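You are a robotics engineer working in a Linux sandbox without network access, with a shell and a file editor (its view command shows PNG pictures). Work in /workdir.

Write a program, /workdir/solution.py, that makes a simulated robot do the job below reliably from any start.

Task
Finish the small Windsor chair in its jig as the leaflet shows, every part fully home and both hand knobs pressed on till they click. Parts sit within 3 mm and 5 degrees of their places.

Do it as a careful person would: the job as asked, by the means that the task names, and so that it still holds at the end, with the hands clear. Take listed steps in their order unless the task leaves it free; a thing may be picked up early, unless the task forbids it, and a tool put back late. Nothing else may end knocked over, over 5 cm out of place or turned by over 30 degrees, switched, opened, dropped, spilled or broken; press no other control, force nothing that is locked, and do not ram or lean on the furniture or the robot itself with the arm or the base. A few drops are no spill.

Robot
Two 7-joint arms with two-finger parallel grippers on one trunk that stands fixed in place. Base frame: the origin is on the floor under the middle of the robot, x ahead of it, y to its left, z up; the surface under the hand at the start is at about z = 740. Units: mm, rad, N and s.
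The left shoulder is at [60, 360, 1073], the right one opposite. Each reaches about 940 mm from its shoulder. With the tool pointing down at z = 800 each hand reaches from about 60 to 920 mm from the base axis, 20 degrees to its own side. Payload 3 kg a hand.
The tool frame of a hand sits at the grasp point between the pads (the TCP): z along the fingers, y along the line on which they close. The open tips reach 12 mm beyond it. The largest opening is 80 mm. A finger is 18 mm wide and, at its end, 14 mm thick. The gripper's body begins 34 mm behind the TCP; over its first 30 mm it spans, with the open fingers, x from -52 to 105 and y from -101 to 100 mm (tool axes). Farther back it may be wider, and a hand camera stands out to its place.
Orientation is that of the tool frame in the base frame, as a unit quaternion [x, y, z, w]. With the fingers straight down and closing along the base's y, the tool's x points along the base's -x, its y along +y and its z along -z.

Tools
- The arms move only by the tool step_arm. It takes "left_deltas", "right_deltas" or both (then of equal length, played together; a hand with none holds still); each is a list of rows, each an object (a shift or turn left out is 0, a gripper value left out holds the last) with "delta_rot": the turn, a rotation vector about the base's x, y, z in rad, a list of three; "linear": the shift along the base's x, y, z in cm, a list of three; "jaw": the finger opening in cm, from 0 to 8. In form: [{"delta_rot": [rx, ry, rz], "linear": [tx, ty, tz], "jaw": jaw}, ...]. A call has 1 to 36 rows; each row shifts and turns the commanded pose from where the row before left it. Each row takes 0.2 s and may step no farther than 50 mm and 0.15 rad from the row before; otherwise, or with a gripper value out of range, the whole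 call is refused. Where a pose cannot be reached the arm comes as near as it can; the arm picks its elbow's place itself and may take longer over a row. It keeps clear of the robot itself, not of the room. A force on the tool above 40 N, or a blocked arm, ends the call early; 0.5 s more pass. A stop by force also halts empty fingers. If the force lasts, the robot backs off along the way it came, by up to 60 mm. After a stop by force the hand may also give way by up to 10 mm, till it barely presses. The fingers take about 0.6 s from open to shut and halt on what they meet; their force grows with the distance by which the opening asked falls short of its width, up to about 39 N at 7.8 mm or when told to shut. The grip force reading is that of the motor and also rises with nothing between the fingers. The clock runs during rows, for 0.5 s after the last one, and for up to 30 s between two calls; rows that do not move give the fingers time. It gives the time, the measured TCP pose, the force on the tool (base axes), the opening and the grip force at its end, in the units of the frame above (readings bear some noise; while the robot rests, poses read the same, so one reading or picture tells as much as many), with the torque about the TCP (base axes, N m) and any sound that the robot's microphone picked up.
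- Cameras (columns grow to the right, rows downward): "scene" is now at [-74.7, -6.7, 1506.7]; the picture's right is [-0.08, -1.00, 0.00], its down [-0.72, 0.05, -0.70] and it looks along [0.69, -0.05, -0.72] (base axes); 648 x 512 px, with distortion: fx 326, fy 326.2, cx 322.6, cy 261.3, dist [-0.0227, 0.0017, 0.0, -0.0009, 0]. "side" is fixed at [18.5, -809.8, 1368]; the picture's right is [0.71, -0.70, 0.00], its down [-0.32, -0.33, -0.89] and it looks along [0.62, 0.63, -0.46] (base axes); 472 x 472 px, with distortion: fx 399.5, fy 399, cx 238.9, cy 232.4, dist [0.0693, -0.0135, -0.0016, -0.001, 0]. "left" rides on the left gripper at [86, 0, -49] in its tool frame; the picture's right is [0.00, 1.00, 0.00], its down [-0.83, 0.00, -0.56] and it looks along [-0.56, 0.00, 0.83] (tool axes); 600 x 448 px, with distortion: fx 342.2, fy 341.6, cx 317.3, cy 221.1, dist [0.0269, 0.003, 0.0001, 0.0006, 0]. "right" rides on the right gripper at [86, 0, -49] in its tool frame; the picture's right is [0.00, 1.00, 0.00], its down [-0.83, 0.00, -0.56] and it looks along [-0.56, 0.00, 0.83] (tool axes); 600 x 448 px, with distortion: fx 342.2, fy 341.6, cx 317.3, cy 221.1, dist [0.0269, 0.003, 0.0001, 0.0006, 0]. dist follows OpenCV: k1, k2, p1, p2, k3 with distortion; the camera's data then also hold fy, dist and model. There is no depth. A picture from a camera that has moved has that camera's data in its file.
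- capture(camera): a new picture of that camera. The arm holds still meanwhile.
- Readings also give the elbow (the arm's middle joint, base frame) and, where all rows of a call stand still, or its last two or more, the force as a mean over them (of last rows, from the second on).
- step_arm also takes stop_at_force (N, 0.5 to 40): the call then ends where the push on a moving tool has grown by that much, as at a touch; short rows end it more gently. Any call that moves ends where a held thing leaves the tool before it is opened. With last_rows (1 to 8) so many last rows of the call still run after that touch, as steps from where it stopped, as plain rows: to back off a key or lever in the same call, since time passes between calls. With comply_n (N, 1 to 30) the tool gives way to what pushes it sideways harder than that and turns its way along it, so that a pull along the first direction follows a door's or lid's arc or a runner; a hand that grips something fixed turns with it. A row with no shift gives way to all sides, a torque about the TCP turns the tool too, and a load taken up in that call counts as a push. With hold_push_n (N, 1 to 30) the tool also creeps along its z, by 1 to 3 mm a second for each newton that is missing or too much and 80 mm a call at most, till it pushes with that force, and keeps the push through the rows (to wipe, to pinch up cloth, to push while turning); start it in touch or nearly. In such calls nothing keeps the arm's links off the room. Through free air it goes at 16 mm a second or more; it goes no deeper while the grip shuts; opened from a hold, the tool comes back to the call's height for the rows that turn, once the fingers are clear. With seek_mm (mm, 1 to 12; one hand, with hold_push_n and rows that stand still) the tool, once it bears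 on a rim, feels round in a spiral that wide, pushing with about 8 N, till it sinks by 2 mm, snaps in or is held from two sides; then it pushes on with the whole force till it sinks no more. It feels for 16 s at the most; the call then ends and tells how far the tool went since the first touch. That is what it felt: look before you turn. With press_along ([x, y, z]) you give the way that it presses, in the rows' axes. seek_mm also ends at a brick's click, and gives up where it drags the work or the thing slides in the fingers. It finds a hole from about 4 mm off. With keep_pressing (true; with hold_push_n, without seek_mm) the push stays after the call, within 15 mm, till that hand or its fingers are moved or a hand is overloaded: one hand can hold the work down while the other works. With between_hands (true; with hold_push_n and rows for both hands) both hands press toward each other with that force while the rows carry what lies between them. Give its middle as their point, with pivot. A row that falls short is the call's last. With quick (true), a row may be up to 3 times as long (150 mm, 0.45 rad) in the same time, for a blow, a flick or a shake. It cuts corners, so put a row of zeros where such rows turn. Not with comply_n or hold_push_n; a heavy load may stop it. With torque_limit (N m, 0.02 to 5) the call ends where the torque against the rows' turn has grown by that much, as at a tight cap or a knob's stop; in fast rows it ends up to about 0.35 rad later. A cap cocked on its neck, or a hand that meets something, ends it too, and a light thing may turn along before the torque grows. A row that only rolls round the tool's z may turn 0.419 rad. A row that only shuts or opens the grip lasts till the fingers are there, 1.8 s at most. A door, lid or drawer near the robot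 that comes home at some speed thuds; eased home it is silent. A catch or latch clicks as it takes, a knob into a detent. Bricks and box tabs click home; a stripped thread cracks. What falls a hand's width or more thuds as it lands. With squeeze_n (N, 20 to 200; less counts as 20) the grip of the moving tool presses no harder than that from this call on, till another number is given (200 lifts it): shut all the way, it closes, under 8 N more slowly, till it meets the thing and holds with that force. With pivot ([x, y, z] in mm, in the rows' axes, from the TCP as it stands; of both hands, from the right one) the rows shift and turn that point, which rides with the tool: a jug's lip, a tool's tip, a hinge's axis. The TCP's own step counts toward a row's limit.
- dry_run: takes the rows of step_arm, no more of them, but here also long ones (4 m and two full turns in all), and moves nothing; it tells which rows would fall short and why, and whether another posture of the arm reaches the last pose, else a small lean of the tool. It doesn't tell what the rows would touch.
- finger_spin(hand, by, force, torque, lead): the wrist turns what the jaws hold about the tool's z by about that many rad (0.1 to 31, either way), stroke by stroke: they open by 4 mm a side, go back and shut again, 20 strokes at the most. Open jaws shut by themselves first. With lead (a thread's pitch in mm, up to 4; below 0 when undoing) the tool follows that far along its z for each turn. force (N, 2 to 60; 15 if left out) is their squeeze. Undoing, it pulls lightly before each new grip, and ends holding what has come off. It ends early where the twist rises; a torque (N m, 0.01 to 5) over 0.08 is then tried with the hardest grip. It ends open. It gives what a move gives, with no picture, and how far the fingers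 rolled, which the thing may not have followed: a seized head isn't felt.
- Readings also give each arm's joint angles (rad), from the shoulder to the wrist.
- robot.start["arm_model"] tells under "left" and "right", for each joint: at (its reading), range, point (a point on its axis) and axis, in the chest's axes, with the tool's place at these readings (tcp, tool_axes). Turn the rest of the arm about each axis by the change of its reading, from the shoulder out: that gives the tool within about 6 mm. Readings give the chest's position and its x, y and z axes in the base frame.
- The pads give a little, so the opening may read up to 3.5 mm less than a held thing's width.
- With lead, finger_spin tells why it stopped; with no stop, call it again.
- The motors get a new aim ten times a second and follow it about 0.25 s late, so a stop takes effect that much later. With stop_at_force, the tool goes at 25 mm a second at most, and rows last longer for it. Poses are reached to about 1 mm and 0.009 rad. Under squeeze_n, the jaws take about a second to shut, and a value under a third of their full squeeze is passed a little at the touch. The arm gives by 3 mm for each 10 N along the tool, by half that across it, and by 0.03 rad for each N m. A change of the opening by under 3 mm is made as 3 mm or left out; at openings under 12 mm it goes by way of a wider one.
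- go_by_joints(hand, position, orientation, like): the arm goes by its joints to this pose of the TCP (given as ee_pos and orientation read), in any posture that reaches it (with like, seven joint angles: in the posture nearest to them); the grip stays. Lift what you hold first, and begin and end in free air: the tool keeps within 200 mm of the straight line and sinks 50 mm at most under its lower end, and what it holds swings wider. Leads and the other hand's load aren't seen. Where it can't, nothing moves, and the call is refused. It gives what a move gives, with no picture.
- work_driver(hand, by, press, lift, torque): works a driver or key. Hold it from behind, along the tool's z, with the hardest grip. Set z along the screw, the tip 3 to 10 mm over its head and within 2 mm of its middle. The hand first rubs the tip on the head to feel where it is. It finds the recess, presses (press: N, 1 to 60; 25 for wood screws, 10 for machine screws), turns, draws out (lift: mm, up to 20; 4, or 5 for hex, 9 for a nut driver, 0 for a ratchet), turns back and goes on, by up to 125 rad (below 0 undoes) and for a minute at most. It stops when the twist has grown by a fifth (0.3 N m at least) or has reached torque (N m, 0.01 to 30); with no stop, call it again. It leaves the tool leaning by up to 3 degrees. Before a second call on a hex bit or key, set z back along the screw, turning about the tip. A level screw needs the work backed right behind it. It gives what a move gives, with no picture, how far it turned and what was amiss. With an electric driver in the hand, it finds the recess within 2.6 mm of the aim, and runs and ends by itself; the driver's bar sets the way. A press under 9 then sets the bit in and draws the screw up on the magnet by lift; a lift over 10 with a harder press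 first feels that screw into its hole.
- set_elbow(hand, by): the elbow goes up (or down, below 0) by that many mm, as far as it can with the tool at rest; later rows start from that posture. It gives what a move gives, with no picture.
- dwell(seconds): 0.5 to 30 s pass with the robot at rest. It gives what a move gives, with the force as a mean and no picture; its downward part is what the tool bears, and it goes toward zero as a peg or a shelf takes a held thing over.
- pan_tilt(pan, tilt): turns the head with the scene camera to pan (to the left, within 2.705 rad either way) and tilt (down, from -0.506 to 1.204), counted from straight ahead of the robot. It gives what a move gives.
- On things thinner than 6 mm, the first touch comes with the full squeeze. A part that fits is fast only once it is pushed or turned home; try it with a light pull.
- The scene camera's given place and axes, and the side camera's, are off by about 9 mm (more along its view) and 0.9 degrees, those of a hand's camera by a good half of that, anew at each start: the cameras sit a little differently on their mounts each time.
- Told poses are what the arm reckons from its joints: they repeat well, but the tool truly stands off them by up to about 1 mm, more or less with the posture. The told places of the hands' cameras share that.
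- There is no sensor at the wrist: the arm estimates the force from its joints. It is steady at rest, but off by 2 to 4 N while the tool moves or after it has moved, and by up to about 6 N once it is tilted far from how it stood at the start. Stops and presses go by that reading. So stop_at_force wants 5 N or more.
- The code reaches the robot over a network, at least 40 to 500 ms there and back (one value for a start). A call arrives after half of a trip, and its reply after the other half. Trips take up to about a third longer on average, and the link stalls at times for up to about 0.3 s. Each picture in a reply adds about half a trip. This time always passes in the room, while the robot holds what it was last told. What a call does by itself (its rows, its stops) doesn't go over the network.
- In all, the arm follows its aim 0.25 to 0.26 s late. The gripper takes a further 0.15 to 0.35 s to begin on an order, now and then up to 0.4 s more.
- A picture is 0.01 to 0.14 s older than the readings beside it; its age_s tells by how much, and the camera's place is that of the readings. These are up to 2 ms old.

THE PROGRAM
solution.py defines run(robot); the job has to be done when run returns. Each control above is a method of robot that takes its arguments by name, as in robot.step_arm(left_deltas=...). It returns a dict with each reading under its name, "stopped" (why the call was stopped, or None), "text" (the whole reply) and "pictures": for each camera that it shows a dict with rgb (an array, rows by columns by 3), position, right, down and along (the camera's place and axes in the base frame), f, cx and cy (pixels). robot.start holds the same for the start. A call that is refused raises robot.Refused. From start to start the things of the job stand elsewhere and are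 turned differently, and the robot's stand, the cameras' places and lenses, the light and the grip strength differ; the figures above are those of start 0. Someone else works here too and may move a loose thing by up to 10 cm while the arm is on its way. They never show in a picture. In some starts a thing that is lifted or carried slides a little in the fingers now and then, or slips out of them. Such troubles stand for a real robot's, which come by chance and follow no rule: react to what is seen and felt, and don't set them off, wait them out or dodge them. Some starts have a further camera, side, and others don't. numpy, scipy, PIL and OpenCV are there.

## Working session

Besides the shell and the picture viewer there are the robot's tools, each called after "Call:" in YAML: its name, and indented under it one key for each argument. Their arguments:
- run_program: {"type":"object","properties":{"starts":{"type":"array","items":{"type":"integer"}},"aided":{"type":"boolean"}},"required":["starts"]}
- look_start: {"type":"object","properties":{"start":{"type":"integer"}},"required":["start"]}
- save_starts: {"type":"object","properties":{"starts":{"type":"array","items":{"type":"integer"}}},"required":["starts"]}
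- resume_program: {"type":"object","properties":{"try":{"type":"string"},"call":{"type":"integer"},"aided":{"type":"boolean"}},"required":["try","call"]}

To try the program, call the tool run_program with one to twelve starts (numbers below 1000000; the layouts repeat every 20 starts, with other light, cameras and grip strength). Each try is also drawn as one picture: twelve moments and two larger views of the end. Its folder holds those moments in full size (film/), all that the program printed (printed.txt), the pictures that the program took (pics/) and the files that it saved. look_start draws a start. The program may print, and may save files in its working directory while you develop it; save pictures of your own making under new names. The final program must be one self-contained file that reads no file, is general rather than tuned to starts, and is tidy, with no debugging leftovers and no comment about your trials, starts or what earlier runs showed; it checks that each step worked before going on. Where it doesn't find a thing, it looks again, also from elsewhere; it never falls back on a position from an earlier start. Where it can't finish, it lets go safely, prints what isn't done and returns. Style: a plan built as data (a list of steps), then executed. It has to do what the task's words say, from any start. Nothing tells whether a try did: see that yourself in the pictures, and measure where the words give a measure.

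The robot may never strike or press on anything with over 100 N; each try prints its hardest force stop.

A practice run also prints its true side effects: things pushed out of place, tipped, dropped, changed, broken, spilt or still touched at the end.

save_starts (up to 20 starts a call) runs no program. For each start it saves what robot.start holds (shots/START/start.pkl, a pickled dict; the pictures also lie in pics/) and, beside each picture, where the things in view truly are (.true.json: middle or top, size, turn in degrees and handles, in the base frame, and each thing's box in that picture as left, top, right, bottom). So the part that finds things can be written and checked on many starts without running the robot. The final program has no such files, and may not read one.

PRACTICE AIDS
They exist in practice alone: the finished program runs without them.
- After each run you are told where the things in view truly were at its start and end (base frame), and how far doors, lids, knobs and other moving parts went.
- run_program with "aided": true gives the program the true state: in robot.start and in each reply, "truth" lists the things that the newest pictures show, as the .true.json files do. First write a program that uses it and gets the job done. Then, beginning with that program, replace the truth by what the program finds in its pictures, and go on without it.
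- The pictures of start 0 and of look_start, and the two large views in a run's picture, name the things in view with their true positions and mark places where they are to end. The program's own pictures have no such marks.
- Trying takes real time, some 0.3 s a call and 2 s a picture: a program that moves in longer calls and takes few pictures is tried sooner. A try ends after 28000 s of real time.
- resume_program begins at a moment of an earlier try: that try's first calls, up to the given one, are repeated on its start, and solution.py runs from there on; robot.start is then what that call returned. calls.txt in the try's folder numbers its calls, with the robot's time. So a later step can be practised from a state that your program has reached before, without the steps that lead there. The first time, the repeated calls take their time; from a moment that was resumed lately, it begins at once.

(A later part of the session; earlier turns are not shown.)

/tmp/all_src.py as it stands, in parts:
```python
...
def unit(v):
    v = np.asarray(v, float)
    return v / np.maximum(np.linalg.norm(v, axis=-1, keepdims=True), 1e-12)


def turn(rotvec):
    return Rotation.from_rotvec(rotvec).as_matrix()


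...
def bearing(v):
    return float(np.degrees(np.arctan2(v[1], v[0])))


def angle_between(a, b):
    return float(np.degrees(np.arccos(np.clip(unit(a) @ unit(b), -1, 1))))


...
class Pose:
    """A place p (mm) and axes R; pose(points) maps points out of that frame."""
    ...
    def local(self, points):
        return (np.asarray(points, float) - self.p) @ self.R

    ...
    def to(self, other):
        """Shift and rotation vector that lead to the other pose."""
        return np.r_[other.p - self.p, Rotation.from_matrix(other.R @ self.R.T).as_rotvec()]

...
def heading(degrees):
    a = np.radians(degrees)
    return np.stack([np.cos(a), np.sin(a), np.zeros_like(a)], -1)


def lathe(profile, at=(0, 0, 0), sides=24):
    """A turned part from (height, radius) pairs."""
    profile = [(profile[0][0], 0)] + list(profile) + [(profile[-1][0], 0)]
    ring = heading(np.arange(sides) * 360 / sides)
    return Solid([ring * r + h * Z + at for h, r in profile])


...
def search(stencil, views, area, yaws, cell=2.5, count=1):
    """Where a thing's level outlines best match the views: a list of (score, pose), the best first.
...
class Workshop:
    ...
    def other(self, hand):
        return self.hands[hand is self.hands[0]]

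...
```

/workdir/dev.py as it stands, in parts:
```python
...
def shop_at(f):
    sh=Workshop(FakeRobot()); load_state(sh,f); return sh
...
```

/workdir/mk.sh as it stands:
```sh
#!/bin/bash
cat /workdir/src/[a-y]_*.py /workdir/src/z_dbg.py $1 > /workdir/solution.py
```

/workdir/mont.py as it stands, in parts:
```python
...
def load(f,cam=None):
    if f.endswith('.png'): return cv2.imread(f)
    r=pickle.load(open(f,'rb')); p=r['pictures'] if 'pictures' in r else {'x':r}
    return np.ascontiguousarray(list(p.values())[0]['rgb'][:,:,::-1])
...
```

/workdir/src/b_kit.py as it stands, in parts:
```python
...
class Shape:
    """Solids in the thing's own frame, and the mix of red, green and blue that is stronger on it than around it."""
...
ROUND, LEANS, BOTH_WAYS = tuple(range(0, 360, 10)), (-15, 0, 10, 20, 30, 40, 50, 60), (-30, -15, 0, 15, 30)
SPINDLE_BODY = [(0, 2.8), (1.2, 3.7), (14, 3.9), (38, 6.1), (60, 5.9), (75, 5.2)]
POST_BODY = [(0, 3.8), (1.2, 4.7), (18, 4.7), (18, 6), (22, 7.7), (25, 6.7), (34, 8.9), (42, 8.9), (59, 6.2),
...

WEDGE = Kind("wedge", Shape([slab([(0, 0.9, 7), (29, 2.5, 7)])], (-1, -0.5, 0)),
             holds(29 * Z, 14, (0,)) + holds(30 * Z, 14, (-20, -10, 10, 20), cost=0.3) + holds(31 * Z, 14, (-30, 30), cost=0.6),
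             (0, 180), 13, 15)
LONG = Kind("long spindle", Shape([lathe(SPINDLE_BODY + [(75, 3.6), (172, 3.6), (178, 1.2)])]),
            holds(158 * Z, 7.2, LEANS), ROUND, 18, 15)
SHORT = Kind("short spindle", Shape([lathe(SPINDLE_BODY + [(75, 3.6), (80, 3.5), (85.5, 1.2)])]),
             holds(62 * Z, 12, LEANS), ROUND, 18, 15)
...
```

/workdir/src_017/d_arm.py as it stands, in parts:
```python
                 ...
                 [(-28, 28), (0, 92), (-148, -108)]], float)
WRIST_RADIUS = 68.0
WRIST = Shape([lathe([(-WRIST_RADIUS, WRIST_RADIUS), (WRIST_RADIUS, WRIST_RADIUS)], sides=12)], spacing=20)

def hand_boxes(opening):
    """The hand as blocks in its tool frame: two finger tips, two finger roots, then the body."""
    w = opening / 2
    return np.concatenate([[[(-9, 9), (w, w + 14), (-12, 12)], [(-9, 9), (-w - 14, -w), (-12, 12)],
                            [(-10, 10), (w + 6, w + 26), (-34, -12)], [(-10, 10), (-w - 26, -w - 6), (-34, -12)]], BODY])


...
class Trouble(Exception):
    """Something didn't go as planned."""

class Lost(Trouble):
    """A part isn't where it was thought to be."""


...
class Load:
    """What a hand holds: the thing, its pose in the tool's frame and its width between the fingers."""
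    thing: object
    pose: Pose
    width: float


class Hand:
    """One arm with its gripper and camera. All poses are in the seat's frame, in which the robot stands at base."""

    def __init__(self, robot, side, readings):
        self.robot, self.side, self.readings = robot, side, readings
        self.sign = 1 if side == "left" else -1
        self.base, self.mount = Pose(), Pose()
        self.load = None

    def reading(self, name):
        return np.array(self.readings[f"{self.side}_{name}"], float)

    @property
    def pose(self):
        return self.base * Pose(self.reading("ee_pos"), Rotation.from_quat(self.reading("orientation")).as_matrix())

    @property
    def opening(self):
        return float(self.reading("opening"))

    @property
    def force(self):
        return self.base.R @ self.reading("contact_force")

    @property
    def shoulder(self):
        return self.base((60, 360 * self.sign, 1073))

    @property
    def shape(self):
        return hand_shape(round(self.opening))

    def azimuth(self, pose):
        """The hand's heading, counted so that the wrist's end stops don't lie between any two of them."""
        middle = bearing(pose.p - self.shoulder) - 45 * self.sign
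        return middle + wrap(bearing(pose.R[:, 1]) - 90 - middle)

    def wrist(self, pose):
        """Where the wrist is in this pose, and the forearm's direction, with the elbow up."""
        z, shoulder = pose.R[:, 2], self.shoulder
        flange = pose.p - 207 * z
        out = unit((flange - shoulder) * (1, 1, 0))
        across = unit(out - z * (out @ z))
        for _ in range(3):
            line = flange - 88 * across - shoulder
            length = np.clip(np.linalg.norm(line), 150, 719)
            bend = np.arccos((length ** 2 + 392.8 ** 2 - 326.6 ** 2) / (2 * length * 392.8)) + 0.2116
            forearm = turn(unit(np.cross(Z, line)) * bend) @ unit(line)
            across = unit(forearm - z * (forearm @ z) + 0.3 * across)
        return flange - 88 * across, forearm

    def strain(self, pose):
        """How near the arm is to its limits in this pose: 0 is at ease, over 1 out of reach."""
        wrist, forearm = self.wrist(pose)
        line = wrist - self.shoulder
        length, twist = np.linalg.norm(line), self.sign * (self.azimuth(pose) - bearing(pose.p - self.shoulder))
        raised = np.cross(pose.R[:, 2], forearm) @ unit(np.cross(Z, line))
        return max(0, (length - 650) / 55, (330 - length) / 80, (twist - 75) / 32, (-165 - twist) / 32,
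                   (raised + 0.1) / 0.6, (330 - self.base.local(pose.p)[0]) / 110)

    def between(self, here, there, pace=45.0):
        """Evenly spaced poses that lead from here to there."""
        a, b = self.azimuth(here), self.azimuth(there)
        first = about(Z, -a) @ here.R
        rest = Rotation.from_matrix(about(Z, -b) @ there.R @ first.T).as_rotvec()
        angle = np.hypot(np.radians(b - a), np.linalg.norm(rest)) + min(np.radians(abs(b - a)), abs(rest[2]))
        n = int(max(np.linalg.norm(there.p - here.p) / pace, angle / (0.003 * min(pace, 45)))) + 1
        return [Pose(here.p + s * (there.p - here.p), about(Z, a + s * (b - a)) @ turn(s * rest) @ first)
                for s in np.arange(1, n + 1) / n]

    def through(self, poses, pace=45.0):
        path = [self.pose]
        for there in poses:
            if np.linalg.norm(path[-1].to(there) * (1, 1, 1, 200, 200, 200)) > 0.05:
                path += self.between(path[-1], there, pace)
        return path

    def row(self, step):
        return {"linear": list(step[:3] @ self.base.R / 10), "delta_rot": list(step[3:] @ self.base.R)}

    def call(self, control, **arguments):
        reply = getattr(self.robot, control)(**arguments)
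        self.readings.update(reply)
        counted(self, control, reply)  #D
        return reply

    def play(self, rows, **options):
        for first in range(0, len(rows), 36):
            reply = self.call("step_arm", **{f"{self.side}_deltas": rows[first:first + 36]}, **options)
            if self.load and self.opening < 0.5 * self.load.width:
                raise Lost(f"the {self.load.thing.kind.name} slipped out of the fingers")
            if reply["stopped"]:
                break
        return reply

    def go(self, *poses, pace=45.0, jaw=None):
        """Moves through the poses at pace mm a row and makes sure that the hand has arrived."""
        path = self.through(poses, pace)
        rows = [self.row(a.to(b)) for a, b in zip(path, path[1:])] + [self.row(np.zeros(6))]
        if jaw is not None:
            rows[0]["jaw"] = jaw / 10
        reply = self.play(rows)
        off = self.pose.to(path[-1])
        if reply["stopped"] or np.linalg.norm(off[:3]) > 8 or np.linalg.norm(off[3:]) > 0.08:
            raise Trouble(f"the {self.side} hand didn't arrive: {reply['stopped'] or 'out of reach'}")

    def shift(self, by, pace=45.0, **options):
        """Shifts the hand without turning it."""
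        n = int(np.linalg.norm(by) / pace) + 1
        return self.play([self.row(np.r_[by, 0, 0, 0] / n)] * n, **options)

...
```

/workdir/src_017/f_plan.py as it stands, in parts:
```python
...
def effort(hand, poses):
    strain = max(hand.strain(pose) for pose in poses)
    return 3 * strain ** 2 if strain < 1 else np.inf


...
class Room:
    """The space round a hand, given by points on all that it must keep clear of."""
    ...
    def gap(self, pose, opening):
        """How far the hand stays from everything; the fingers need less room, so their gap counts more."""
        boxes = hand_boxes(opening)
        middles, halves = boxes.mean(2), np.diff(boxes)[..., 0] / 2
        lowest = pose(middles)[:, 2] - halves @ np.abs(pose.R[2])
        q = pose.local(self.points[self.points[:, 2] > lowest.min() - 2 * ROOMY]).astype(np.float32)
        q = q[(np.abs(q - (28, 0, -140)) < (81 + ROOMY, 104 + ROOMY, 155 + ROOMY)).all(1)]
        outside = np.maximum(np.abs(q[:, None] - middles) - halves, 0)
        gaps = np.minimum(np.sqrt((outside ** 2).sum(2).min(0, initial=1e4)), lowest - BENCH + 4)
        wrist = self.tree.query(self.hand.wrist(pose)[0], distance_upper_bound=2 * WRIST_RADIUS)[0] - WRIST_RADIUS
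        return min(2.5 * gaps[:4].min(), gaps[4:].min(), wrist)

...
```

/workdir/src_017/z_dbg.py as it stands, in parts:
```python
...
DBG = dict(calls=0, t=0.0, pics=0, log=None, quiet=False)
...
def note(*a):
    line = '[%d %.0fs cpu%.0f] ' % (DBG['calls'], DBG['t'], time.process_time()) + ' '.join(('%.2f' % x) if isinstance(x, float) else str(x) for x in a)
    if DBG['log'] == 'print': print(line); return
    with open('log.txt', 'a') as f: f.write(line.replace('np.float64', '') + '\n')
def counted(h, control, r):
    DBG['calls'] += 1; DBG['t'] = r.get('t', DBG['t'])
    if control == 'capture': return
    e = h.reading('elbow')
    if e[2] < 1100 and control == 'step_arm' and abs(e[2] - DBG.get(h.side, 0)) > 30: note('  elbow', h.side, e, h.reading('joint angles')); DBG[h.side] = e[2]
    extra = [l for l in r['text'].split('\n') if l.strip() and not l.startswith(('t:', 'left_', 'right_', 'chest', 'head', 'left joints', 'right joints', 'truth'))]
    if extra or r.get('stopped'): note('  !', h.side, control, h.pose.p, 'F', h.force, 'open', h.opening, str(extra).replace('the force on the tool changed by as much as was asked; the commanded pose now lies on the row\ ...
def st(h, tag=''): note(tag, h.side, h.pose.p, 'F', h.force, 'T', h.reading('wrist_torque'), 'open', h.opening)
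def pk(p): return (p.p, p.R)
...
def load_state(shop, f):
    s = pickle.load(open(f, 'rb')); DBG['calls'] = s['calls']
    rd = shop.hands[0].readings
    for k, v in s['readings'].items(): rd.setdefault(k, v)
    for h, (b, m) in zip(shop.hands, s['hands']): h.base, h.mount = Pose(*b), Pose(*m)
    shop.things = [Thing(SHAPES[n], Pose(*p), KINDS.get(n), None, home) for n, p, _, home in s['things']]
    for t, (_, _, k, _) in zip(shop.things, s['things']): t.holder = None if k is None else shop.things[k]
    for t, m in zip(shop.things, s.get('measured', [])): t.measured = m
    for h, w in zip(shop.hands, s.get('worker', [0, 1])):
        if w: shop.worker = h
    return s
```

```bash
cd /workdir && python3 - <<'E'
p='src/b_kit.py'; s=open(p).read()
a=s.index('SPINDLE_BODY ='); b=s.index('WEDGE = Kind')
s=s[:a]+'''SPINDLE_BODY = [(0, 3.1), (1.2, 3.95), (18, 3.95), (38, 6.1), (52, 5.9), (74, 5.2), (74, 3.6)]
POST_BODY = [(0, 4), (1.2, 4.9), (20, 4.9), (20, 6), (22.5, 7.9), (26.5, 6.4), (33, 9), (42.5, 9.1), (59, 6),
             (66, 8.7), (74, 8.7), (74, 4.4), (92, 4.4), (95, 2.6)]

'''+s[b:]
s=s.replace("[(75, 3.6), (172, 3.6), (178, 1.2)]","[(172, 3.6), (178, 1.2)]").replace("[(75, 3.6), (80, 3.5), (85.5, 1.2)]","[(80, 3.5), (85.5, 1.2)]")
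open(p,'w').write(s)

p='src/d_arm.py'; s=open(p).read()
a=s.index('WRIST_RADIUS = '); b=s.index('def hand_boxes')
s=s[:a]+'''UPPER_ARM, FOREARM, WRIST_OFFSET, HAND_LENGTH, ELBOW_KINK = 326.6, 392.8, 88.0, 207.0, 0.2116
# Balls round the forearm, as (back from the wrist, toward its flat side, radius).
FOREARM_BALLS = np.array([(0, 0, 60), (0, 75, 56), (95, 75, 50), (180, 45, 56), (265, 10, 64), (370, 0, 85)], float)


@cache
def ball(radius):
    return Shape([lathe(list(radius * heading(np.arange(-60.0, 61, 30))[:, 1::-1]), sides=10)], spacing=25)


'''+s[b:]
s=s.replace('''class Lost(Trouble):
    """A part isn't where it was thought to be."""
''','''class Blocked(Trouble):
    """A hand can't get to where it should."""


class Lost(Trouble):
    """A part isn't where it was thought to be."""
''')
s=s.replace('''    """What a hand holds: the thing, its pose in the tool's frame and its width between the fingers."""
    thing: object
    pose: Pose
    width: float
''','''    """What a hand holds: the thing, its pose in the tool's frame and its width between the fingers."""
    thing: object
    pose: Pose
    width: float


@dataclass
class Posture:
    """How an arm stands: its wrist and elbow, the direction of its forearm and that of the forearm's flat side."""
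    wrist: np.ndarray
    elbow: np.ndarray
    forearm: np.ndarray
    flat: np.ndarray

    @property
    def centres(self):
        return self.wrist + FOREARM_BALLS[:, :2] @ np.array([-self.forearm, self.flat])

    @property
    def balls(self):
        return [(ball(radius), Pose(centre)) for centre, radius in zip(self.centres, FOREARM_BALLS[:, 2])]
''')
s=s.replace('''        self.load = None

    def reading''','''        self.load = None
        self.barred = []

    def reading''')
a=s.index('    def wrist(self, pose):'); b=s.index('    def between(')
s=s[:a]+'''    @property
    def posture(self):
        """How the arm stands now, from its joint readings."""
        model = self.readings["arm_model"][self.side]
        link, points, axes = self.base * Pose(self.readings["chest position"]), [], []
        for point, axis, angle in zip(model["point"], model["axis"], self.reading("joint angles") - model["at"]):
            points.append(link(point))
            axes.append(link.R @ axis)
            R = turn(angle * np.array(axis))
            link = link * Pose(point - R @ point, R)
        return Posture(points[5], points[3], -self.sign * axes[4], -self.sign * axes[5])

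    def posture_at(self, pose):
        """How the arm would stand in this pose with its elbow up."""
        z, shoulder = pose.R[:, 2], self.shoulder
        flange = pose.p - HAND_LENGTH * z
        out = unit((flange - shoulder) * (1, 1, 0))
        across = unit(out - z * (out @ z))
        for _ in range(4):
            line = flange - WRIST_OFFSET * across - shoulder
            length = min(max(np.linalg.norm(line), 150), UPPER_ARM + FOREARM - 0.5)
            ahead = line / np.linalg.norm(line)
            down = unit(ahead * ahead[2] - Z)
            bend = np.arccos((length ** 2 + FOREARM ** 2 - UPPER_ARM ** 2) / (2 * length * FOREARM))
            forearm = np.cos(bend + ELBOW_KINK) * ahead + np.sin(bend + ELBOW_KINK) * down
            across = unit(forearm - z * (forearm @ z) + 0.3 * across)
        wrist = flange - WRIST_OFFSET * across
        elbow = wrist - FOREARM * (np.cos(bend) * ahead + np.sin(bend) * down)
        return Posture(wrist, elbow, forearm, self.sign * np.cross(z, across))

    def strain(self, pose):
        """How near the arm is to its limits in this pose: 0 is at ease, over 1 out of reach."""
        posture = self.posture_at(pose)
        line = posture.wrist - self.shoulder
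        length, twist = np.linalg.norm(line), self.sign * (self.azimuth(pose) - bearing(pose.p - self.shoulder))
        raised = np.cross(pose.R[:, 2], posture.forearm) @ unit((-line[1], line[0], 0))
        return max(0, (length - 650) / 55, (350 - length) / 80, (twist - 75) / 32, (-165 - twist) / 32,
                   (raised + 0.1) / 0.6, (330 - self.base.local(pose.p)[0]) / 110)

    def is_barred(self, pose):
        """Whether the hand has lately failed to get to a pose much like this one."""
        return any(np.linalg.norm(pose.p - other.p) < 70 and np.trace(pose.R @ other.R.T) > 2.87 for other in self.barred)

'''+s[b:]
s=s.replace('''        reply = getattr(self.robot, control)(**arguments)
''','''        try:
            reply = getattr(self.robot, control)(**arguments)
        except self.robot.Refused as refusal:
            raise Trouble(f"the robot refused {control}: {refusal}") from refusal
''')
a=s.index('    def go(self'); b=s.index('    def shift(')
s=s[:a]+'''    def reaches(self, *poses):
        """Asks the robot whether the hand can go through these poses."""
        path = self.through(poses)
        path = path[:-1:len(path) // 35 + 1] + path[-1:]
        rows = [self.row(a.to(b)) for a, b in zip(path, path[1:])]
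        if not rows:
            return True
        reply = self.call("dry_run", **{f"{self.side}_deltas": rows})
        short(self, path, reply)  #D
        return "fall short" not in reply["text"]

    def go(self, *poses, pace=45.0, jaw=None):
        """Moves through the poses at pace mm a row and makes sure that the hand has arrived."""
        path = self.through(poses, pace)
        if len(path) == 1 and jaw is None:
            return
        rows = [self.row(a.to(b)) for a, b in zip(path, path[1:])] + [self.row(np.zeros(6))]
        if jaw is not None:
            rows[0]["jaw"] = jaw / 10
        reply = self.play(rows)
        off = self.pose.to(path[-1])
        if reply["stopped"] or np.linalg.norm(off[:3]) > 8 or np.linalg.norm(off[3:]) > 0.08:
            raise Blocked(f"the {self.side} hand didn't arrive: {reply['stopped'] or 'out of reach'}")

    def raise_elbow(self):
        """Brings the elbow back up if it has swung aside."""
        for _ in range(2):
            posture = self.posture
            aside = (posture.elbow - self.shoulder) @ unit(np.cross(Z, posture.wrist - self.shoulder))
            if abs(aside) > 45:
                self.call("set_elbow", hand=self.side, by=300)
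                note("  elbow", self.side, aside, self.reading("joint angles"), self.posture.wrist - self.posture_at(self.pose).wrist)  #D

    @property
    def winding(self):
        """How far the first and third joints have turned against each other."""
        return abs(self.reading("joint angles")[2])

    def unwind(self):
        """Turns the upper arm straight again; this needs free air round the hand."""
        like = self.reading("joint angles")
        like[0], like[2] = like[0] + like[2], 0
        self.call("go_by_joints", hand=self.side, position=list(self.reading("ee_pos")),
                  orientation=list(self.reading("orientation")), like=list(like))
        note("  unwound", self.side, like, self.reading("joint angles"))  #D

'''+s[b:]
s=s.replace('''            if self.load and self.opening < 0.5 * self.load.width:
                raise Lost(f"the {self.load.thing.kind.name} slipped out of the fingers")''','''            if self.load and self.opening < 0.4 * self.load.width:
                thing, self.load = self.load.thing, None
                raise Lost(f"the {thing.kind.name} slipped out of the fingers")''')
open(p,'w').write(s)

p='src/f_plan.py'; s=open(p).read()
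s=s.replace("return 3 * strain ** 2 if strain < 1 else np.inf","return 3 * strain ** 2 if strain < 1 and not any(map(hand.is_barred, poses)) else np.inf")
s=s.replace('''        wrist = self.tree.query(self.hand.wrist(pose)[0], distance_upper_bound=2 * WRIST_RADIUS)[0] - WRIST_RADIUS
        return min(2.5 * gaps[:4].min(), gaps[4:].min(), wrist)''','''        arm = self.tree.query(self.hand.posture_at(pose).centres, distance_upper_bound=130)[0] - FOREARM_BALLS[:, 2]
        return min(2.5 * gaps[:4].min(), gaps[4:].min(), arm.min() - 10)''')
s=s.replace('''"""How far the hand stays from everything;''','''"""How far the hand and forearm stay from everything;''')
open(p,'w').write(s)
p='src/z_dbg.py'; s=open(p).read()
a=s.index("    e = h.reading('elbow')"); b=s.index("    extra =")
s=s[:a]+"    if control in ('dry_run', 'set_elbow'): return\n"+s[b:]
s=s.replace("def st(h","""def short(h, path, r):
    if 'fall short' not in r['text']: return
    import re
    k = int(re.search(r'row (\\d+)', r['text']).group(1)); o = DBG['shop'].other(h)
    room = Room(h, [(o.shape, o.pose)] + o.posture.balls)
    note('  dry', h.side, r['text'][r['text'].index('('):][:70], 'of', len(path) - 1, 'gap', round(room.gap(path[k], h.opening)), round(room.gap(path[k - 1], h.opening)), 'strain', float(h.strain(path[k])), path[k].p, h.reading('joint angles'))
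def st(h""")
s=s.replace("    rd = shop.hands[0].readings\n","    rd = shop.hands[0].readings; rd.setdefault('arm_model', pickle.load(open('/workdir/shots/0/start.pkl', 'rb'))['arm_model'])\n")
open(p,'w').write(s)
E
ls shots | head -3
cat > t.py <<'E'
from dev import *
for st in (101,107,109):
  for f in sorted(glob.glob(f'runs/017_start{st}/state*.pkl'))[1::3]:
    sh=shop_at(f)
    for h in sh.hands:
        a,b=h.posture,h.posture_at(h.pose); print(h.side,h.reading('joint angles')[[2,5]],a.wrist-b.wrist,a.elbow-b.elbow,round(angle_between(a.forearm,b.forearm)),round(angle_between(a.flat,b.flat)))
t=time.time()
for i in range(1000): h.posture_at(sh.things[0].pose)
print(time.time()-t)
E
python3 t.py
```

```text
0
1
10
left [0.25 1.47] [ 1.94  5.64 -2.  ] [ 8.97 20.34 -1.09] 4 4
right [0.5  0.77] [  6.91 -10.43   0.36] [ 19.23 -34.82  -2.82] 5 8
left [-0.36  1.51] [ 0.05 -5.24  2.76] [ -7.58 -29.65  -2.55] 5 4
right [-0.21  0.74] [-2.54  2.88  0.02] [-8.68  9.65 -0.34] 2 3
left [-0.33  0.99] [-3.71 -5.89  1.19] [-15.38 -22.01  -1.65] 4 5
right [-0.55  0.25] [ 14.42 -38.6   -8.86] [ 30.32 -66.73  -9.05] 7 28
left [-1.46  1.02] [-45.81 -37.22 -47.56] [-165.58 -135.9  -170.07] 43 51
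right [-1.81  1.37] [  0.33 -38.94 -22.24] [  10.95 -169.75  -73.84] 29 29
left [0.55 0.99] [11.34 15.91  0.22] [ 35.25  60.03 -11.36] 11 13
right [-0.    0.13] [0.56 0.33 0.17] [ 0.7  -0.33 -0.18] 0 0
left [0.89 0.8 ] [15.4  20.98 -0.01] [ 40.12  77.34 -13.83] 12 17
right [0.32 0.09] [-12.68  13.02  -0.47] [-13.47  14.    -0.43] 1 12
left [0.88 1.11] [13.31 22.96 -1.77] [ 42.16  81.13 -22.84] 15 17
right [-0.05  0.23] [ 0.51 -0.08  0.25] [0.28 0.13 0.08] 0 0
left [-1.39  0.96] [-35.33 -40.34 -44.3 ] [-126.76 -155.67 -142.25] 39 47
right [-0.02  1.58] [0.29 0.6  0.04] [ 0.18  1.72 -0.22] 0 0
left [-0.82  0.69] [ -5.41 -21.82   0.63] [-24.93 -65.98  -9.01] 10 15
right [0.02 0.92] [-0.03 -0.61 -0.37] [ 0.53 -1.45  0.19] 0 0
left [-0.94  1.74] [  2.75 -11.19   6.92] [  9.82 -67.73 -14.75] 13 9
right [0.39 0.92] [10.83 -7.12  2.67] [ 32.62 -31.67  -6.16] 7 8
left [0.35 1.5 ] [5.26 6.17 2.31] [16.56 22.5  -4.32] 6 5
right [1.72 1.51] [ 19.87 -41.94 -28.38] [  70.52 -145.53 -116.04] 36 36
left [0.5  1.02] [12.68 12.68 -0.29] [ 40.06  47.98 -10.47] 10 12
right [-0.07  0.47] [ 0.45 -2.9  -0.75] [ 2.64 -7.46 -0.26] 1 2
left [0.85 0.89] [18.43 19.11 -1.41] [ 57.    73.33 -16.4 ] 13 17
right [-0.62  1.68] [ 0.57 12.48  4.95] [-11.87  60.48 -12.84] 12 9
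left [0.68 1.07] [12.   15.32 -1.96] [ 39.52  54.66 -12.68] 11 13
right [0.04 0.2 ] [-0.64  2.28  0.52] [-1.59  3.27 -0.15] 0 2
left [1.67 1.22] [-34.26 -30.48 -38.58] [-122.53 -109.71 -136.56] 37 40
right [-0.53  1.62] [2.57 9.62 4.07] [ 3.45 50.82 -8.44] 9 7
left [1.79 0.97] [-13.88 -50.95   2.28] [ -94.27 -164.78  -76.22] 31 35
right [-0.45  0.78] [-0.7  -3.97 -2.56] [  4.73 -19.87  -0.76] 3 3
left [0.82 1.15] [ 0.24  1.01 -0.68] [ 2.01  7.18 -0.23] 1 1
right [0.34 0.82] [ 1.35 -3.25 -0.4 ] [  5.45 -12.09  -0.42] 2 3
0.1762237548828125
```

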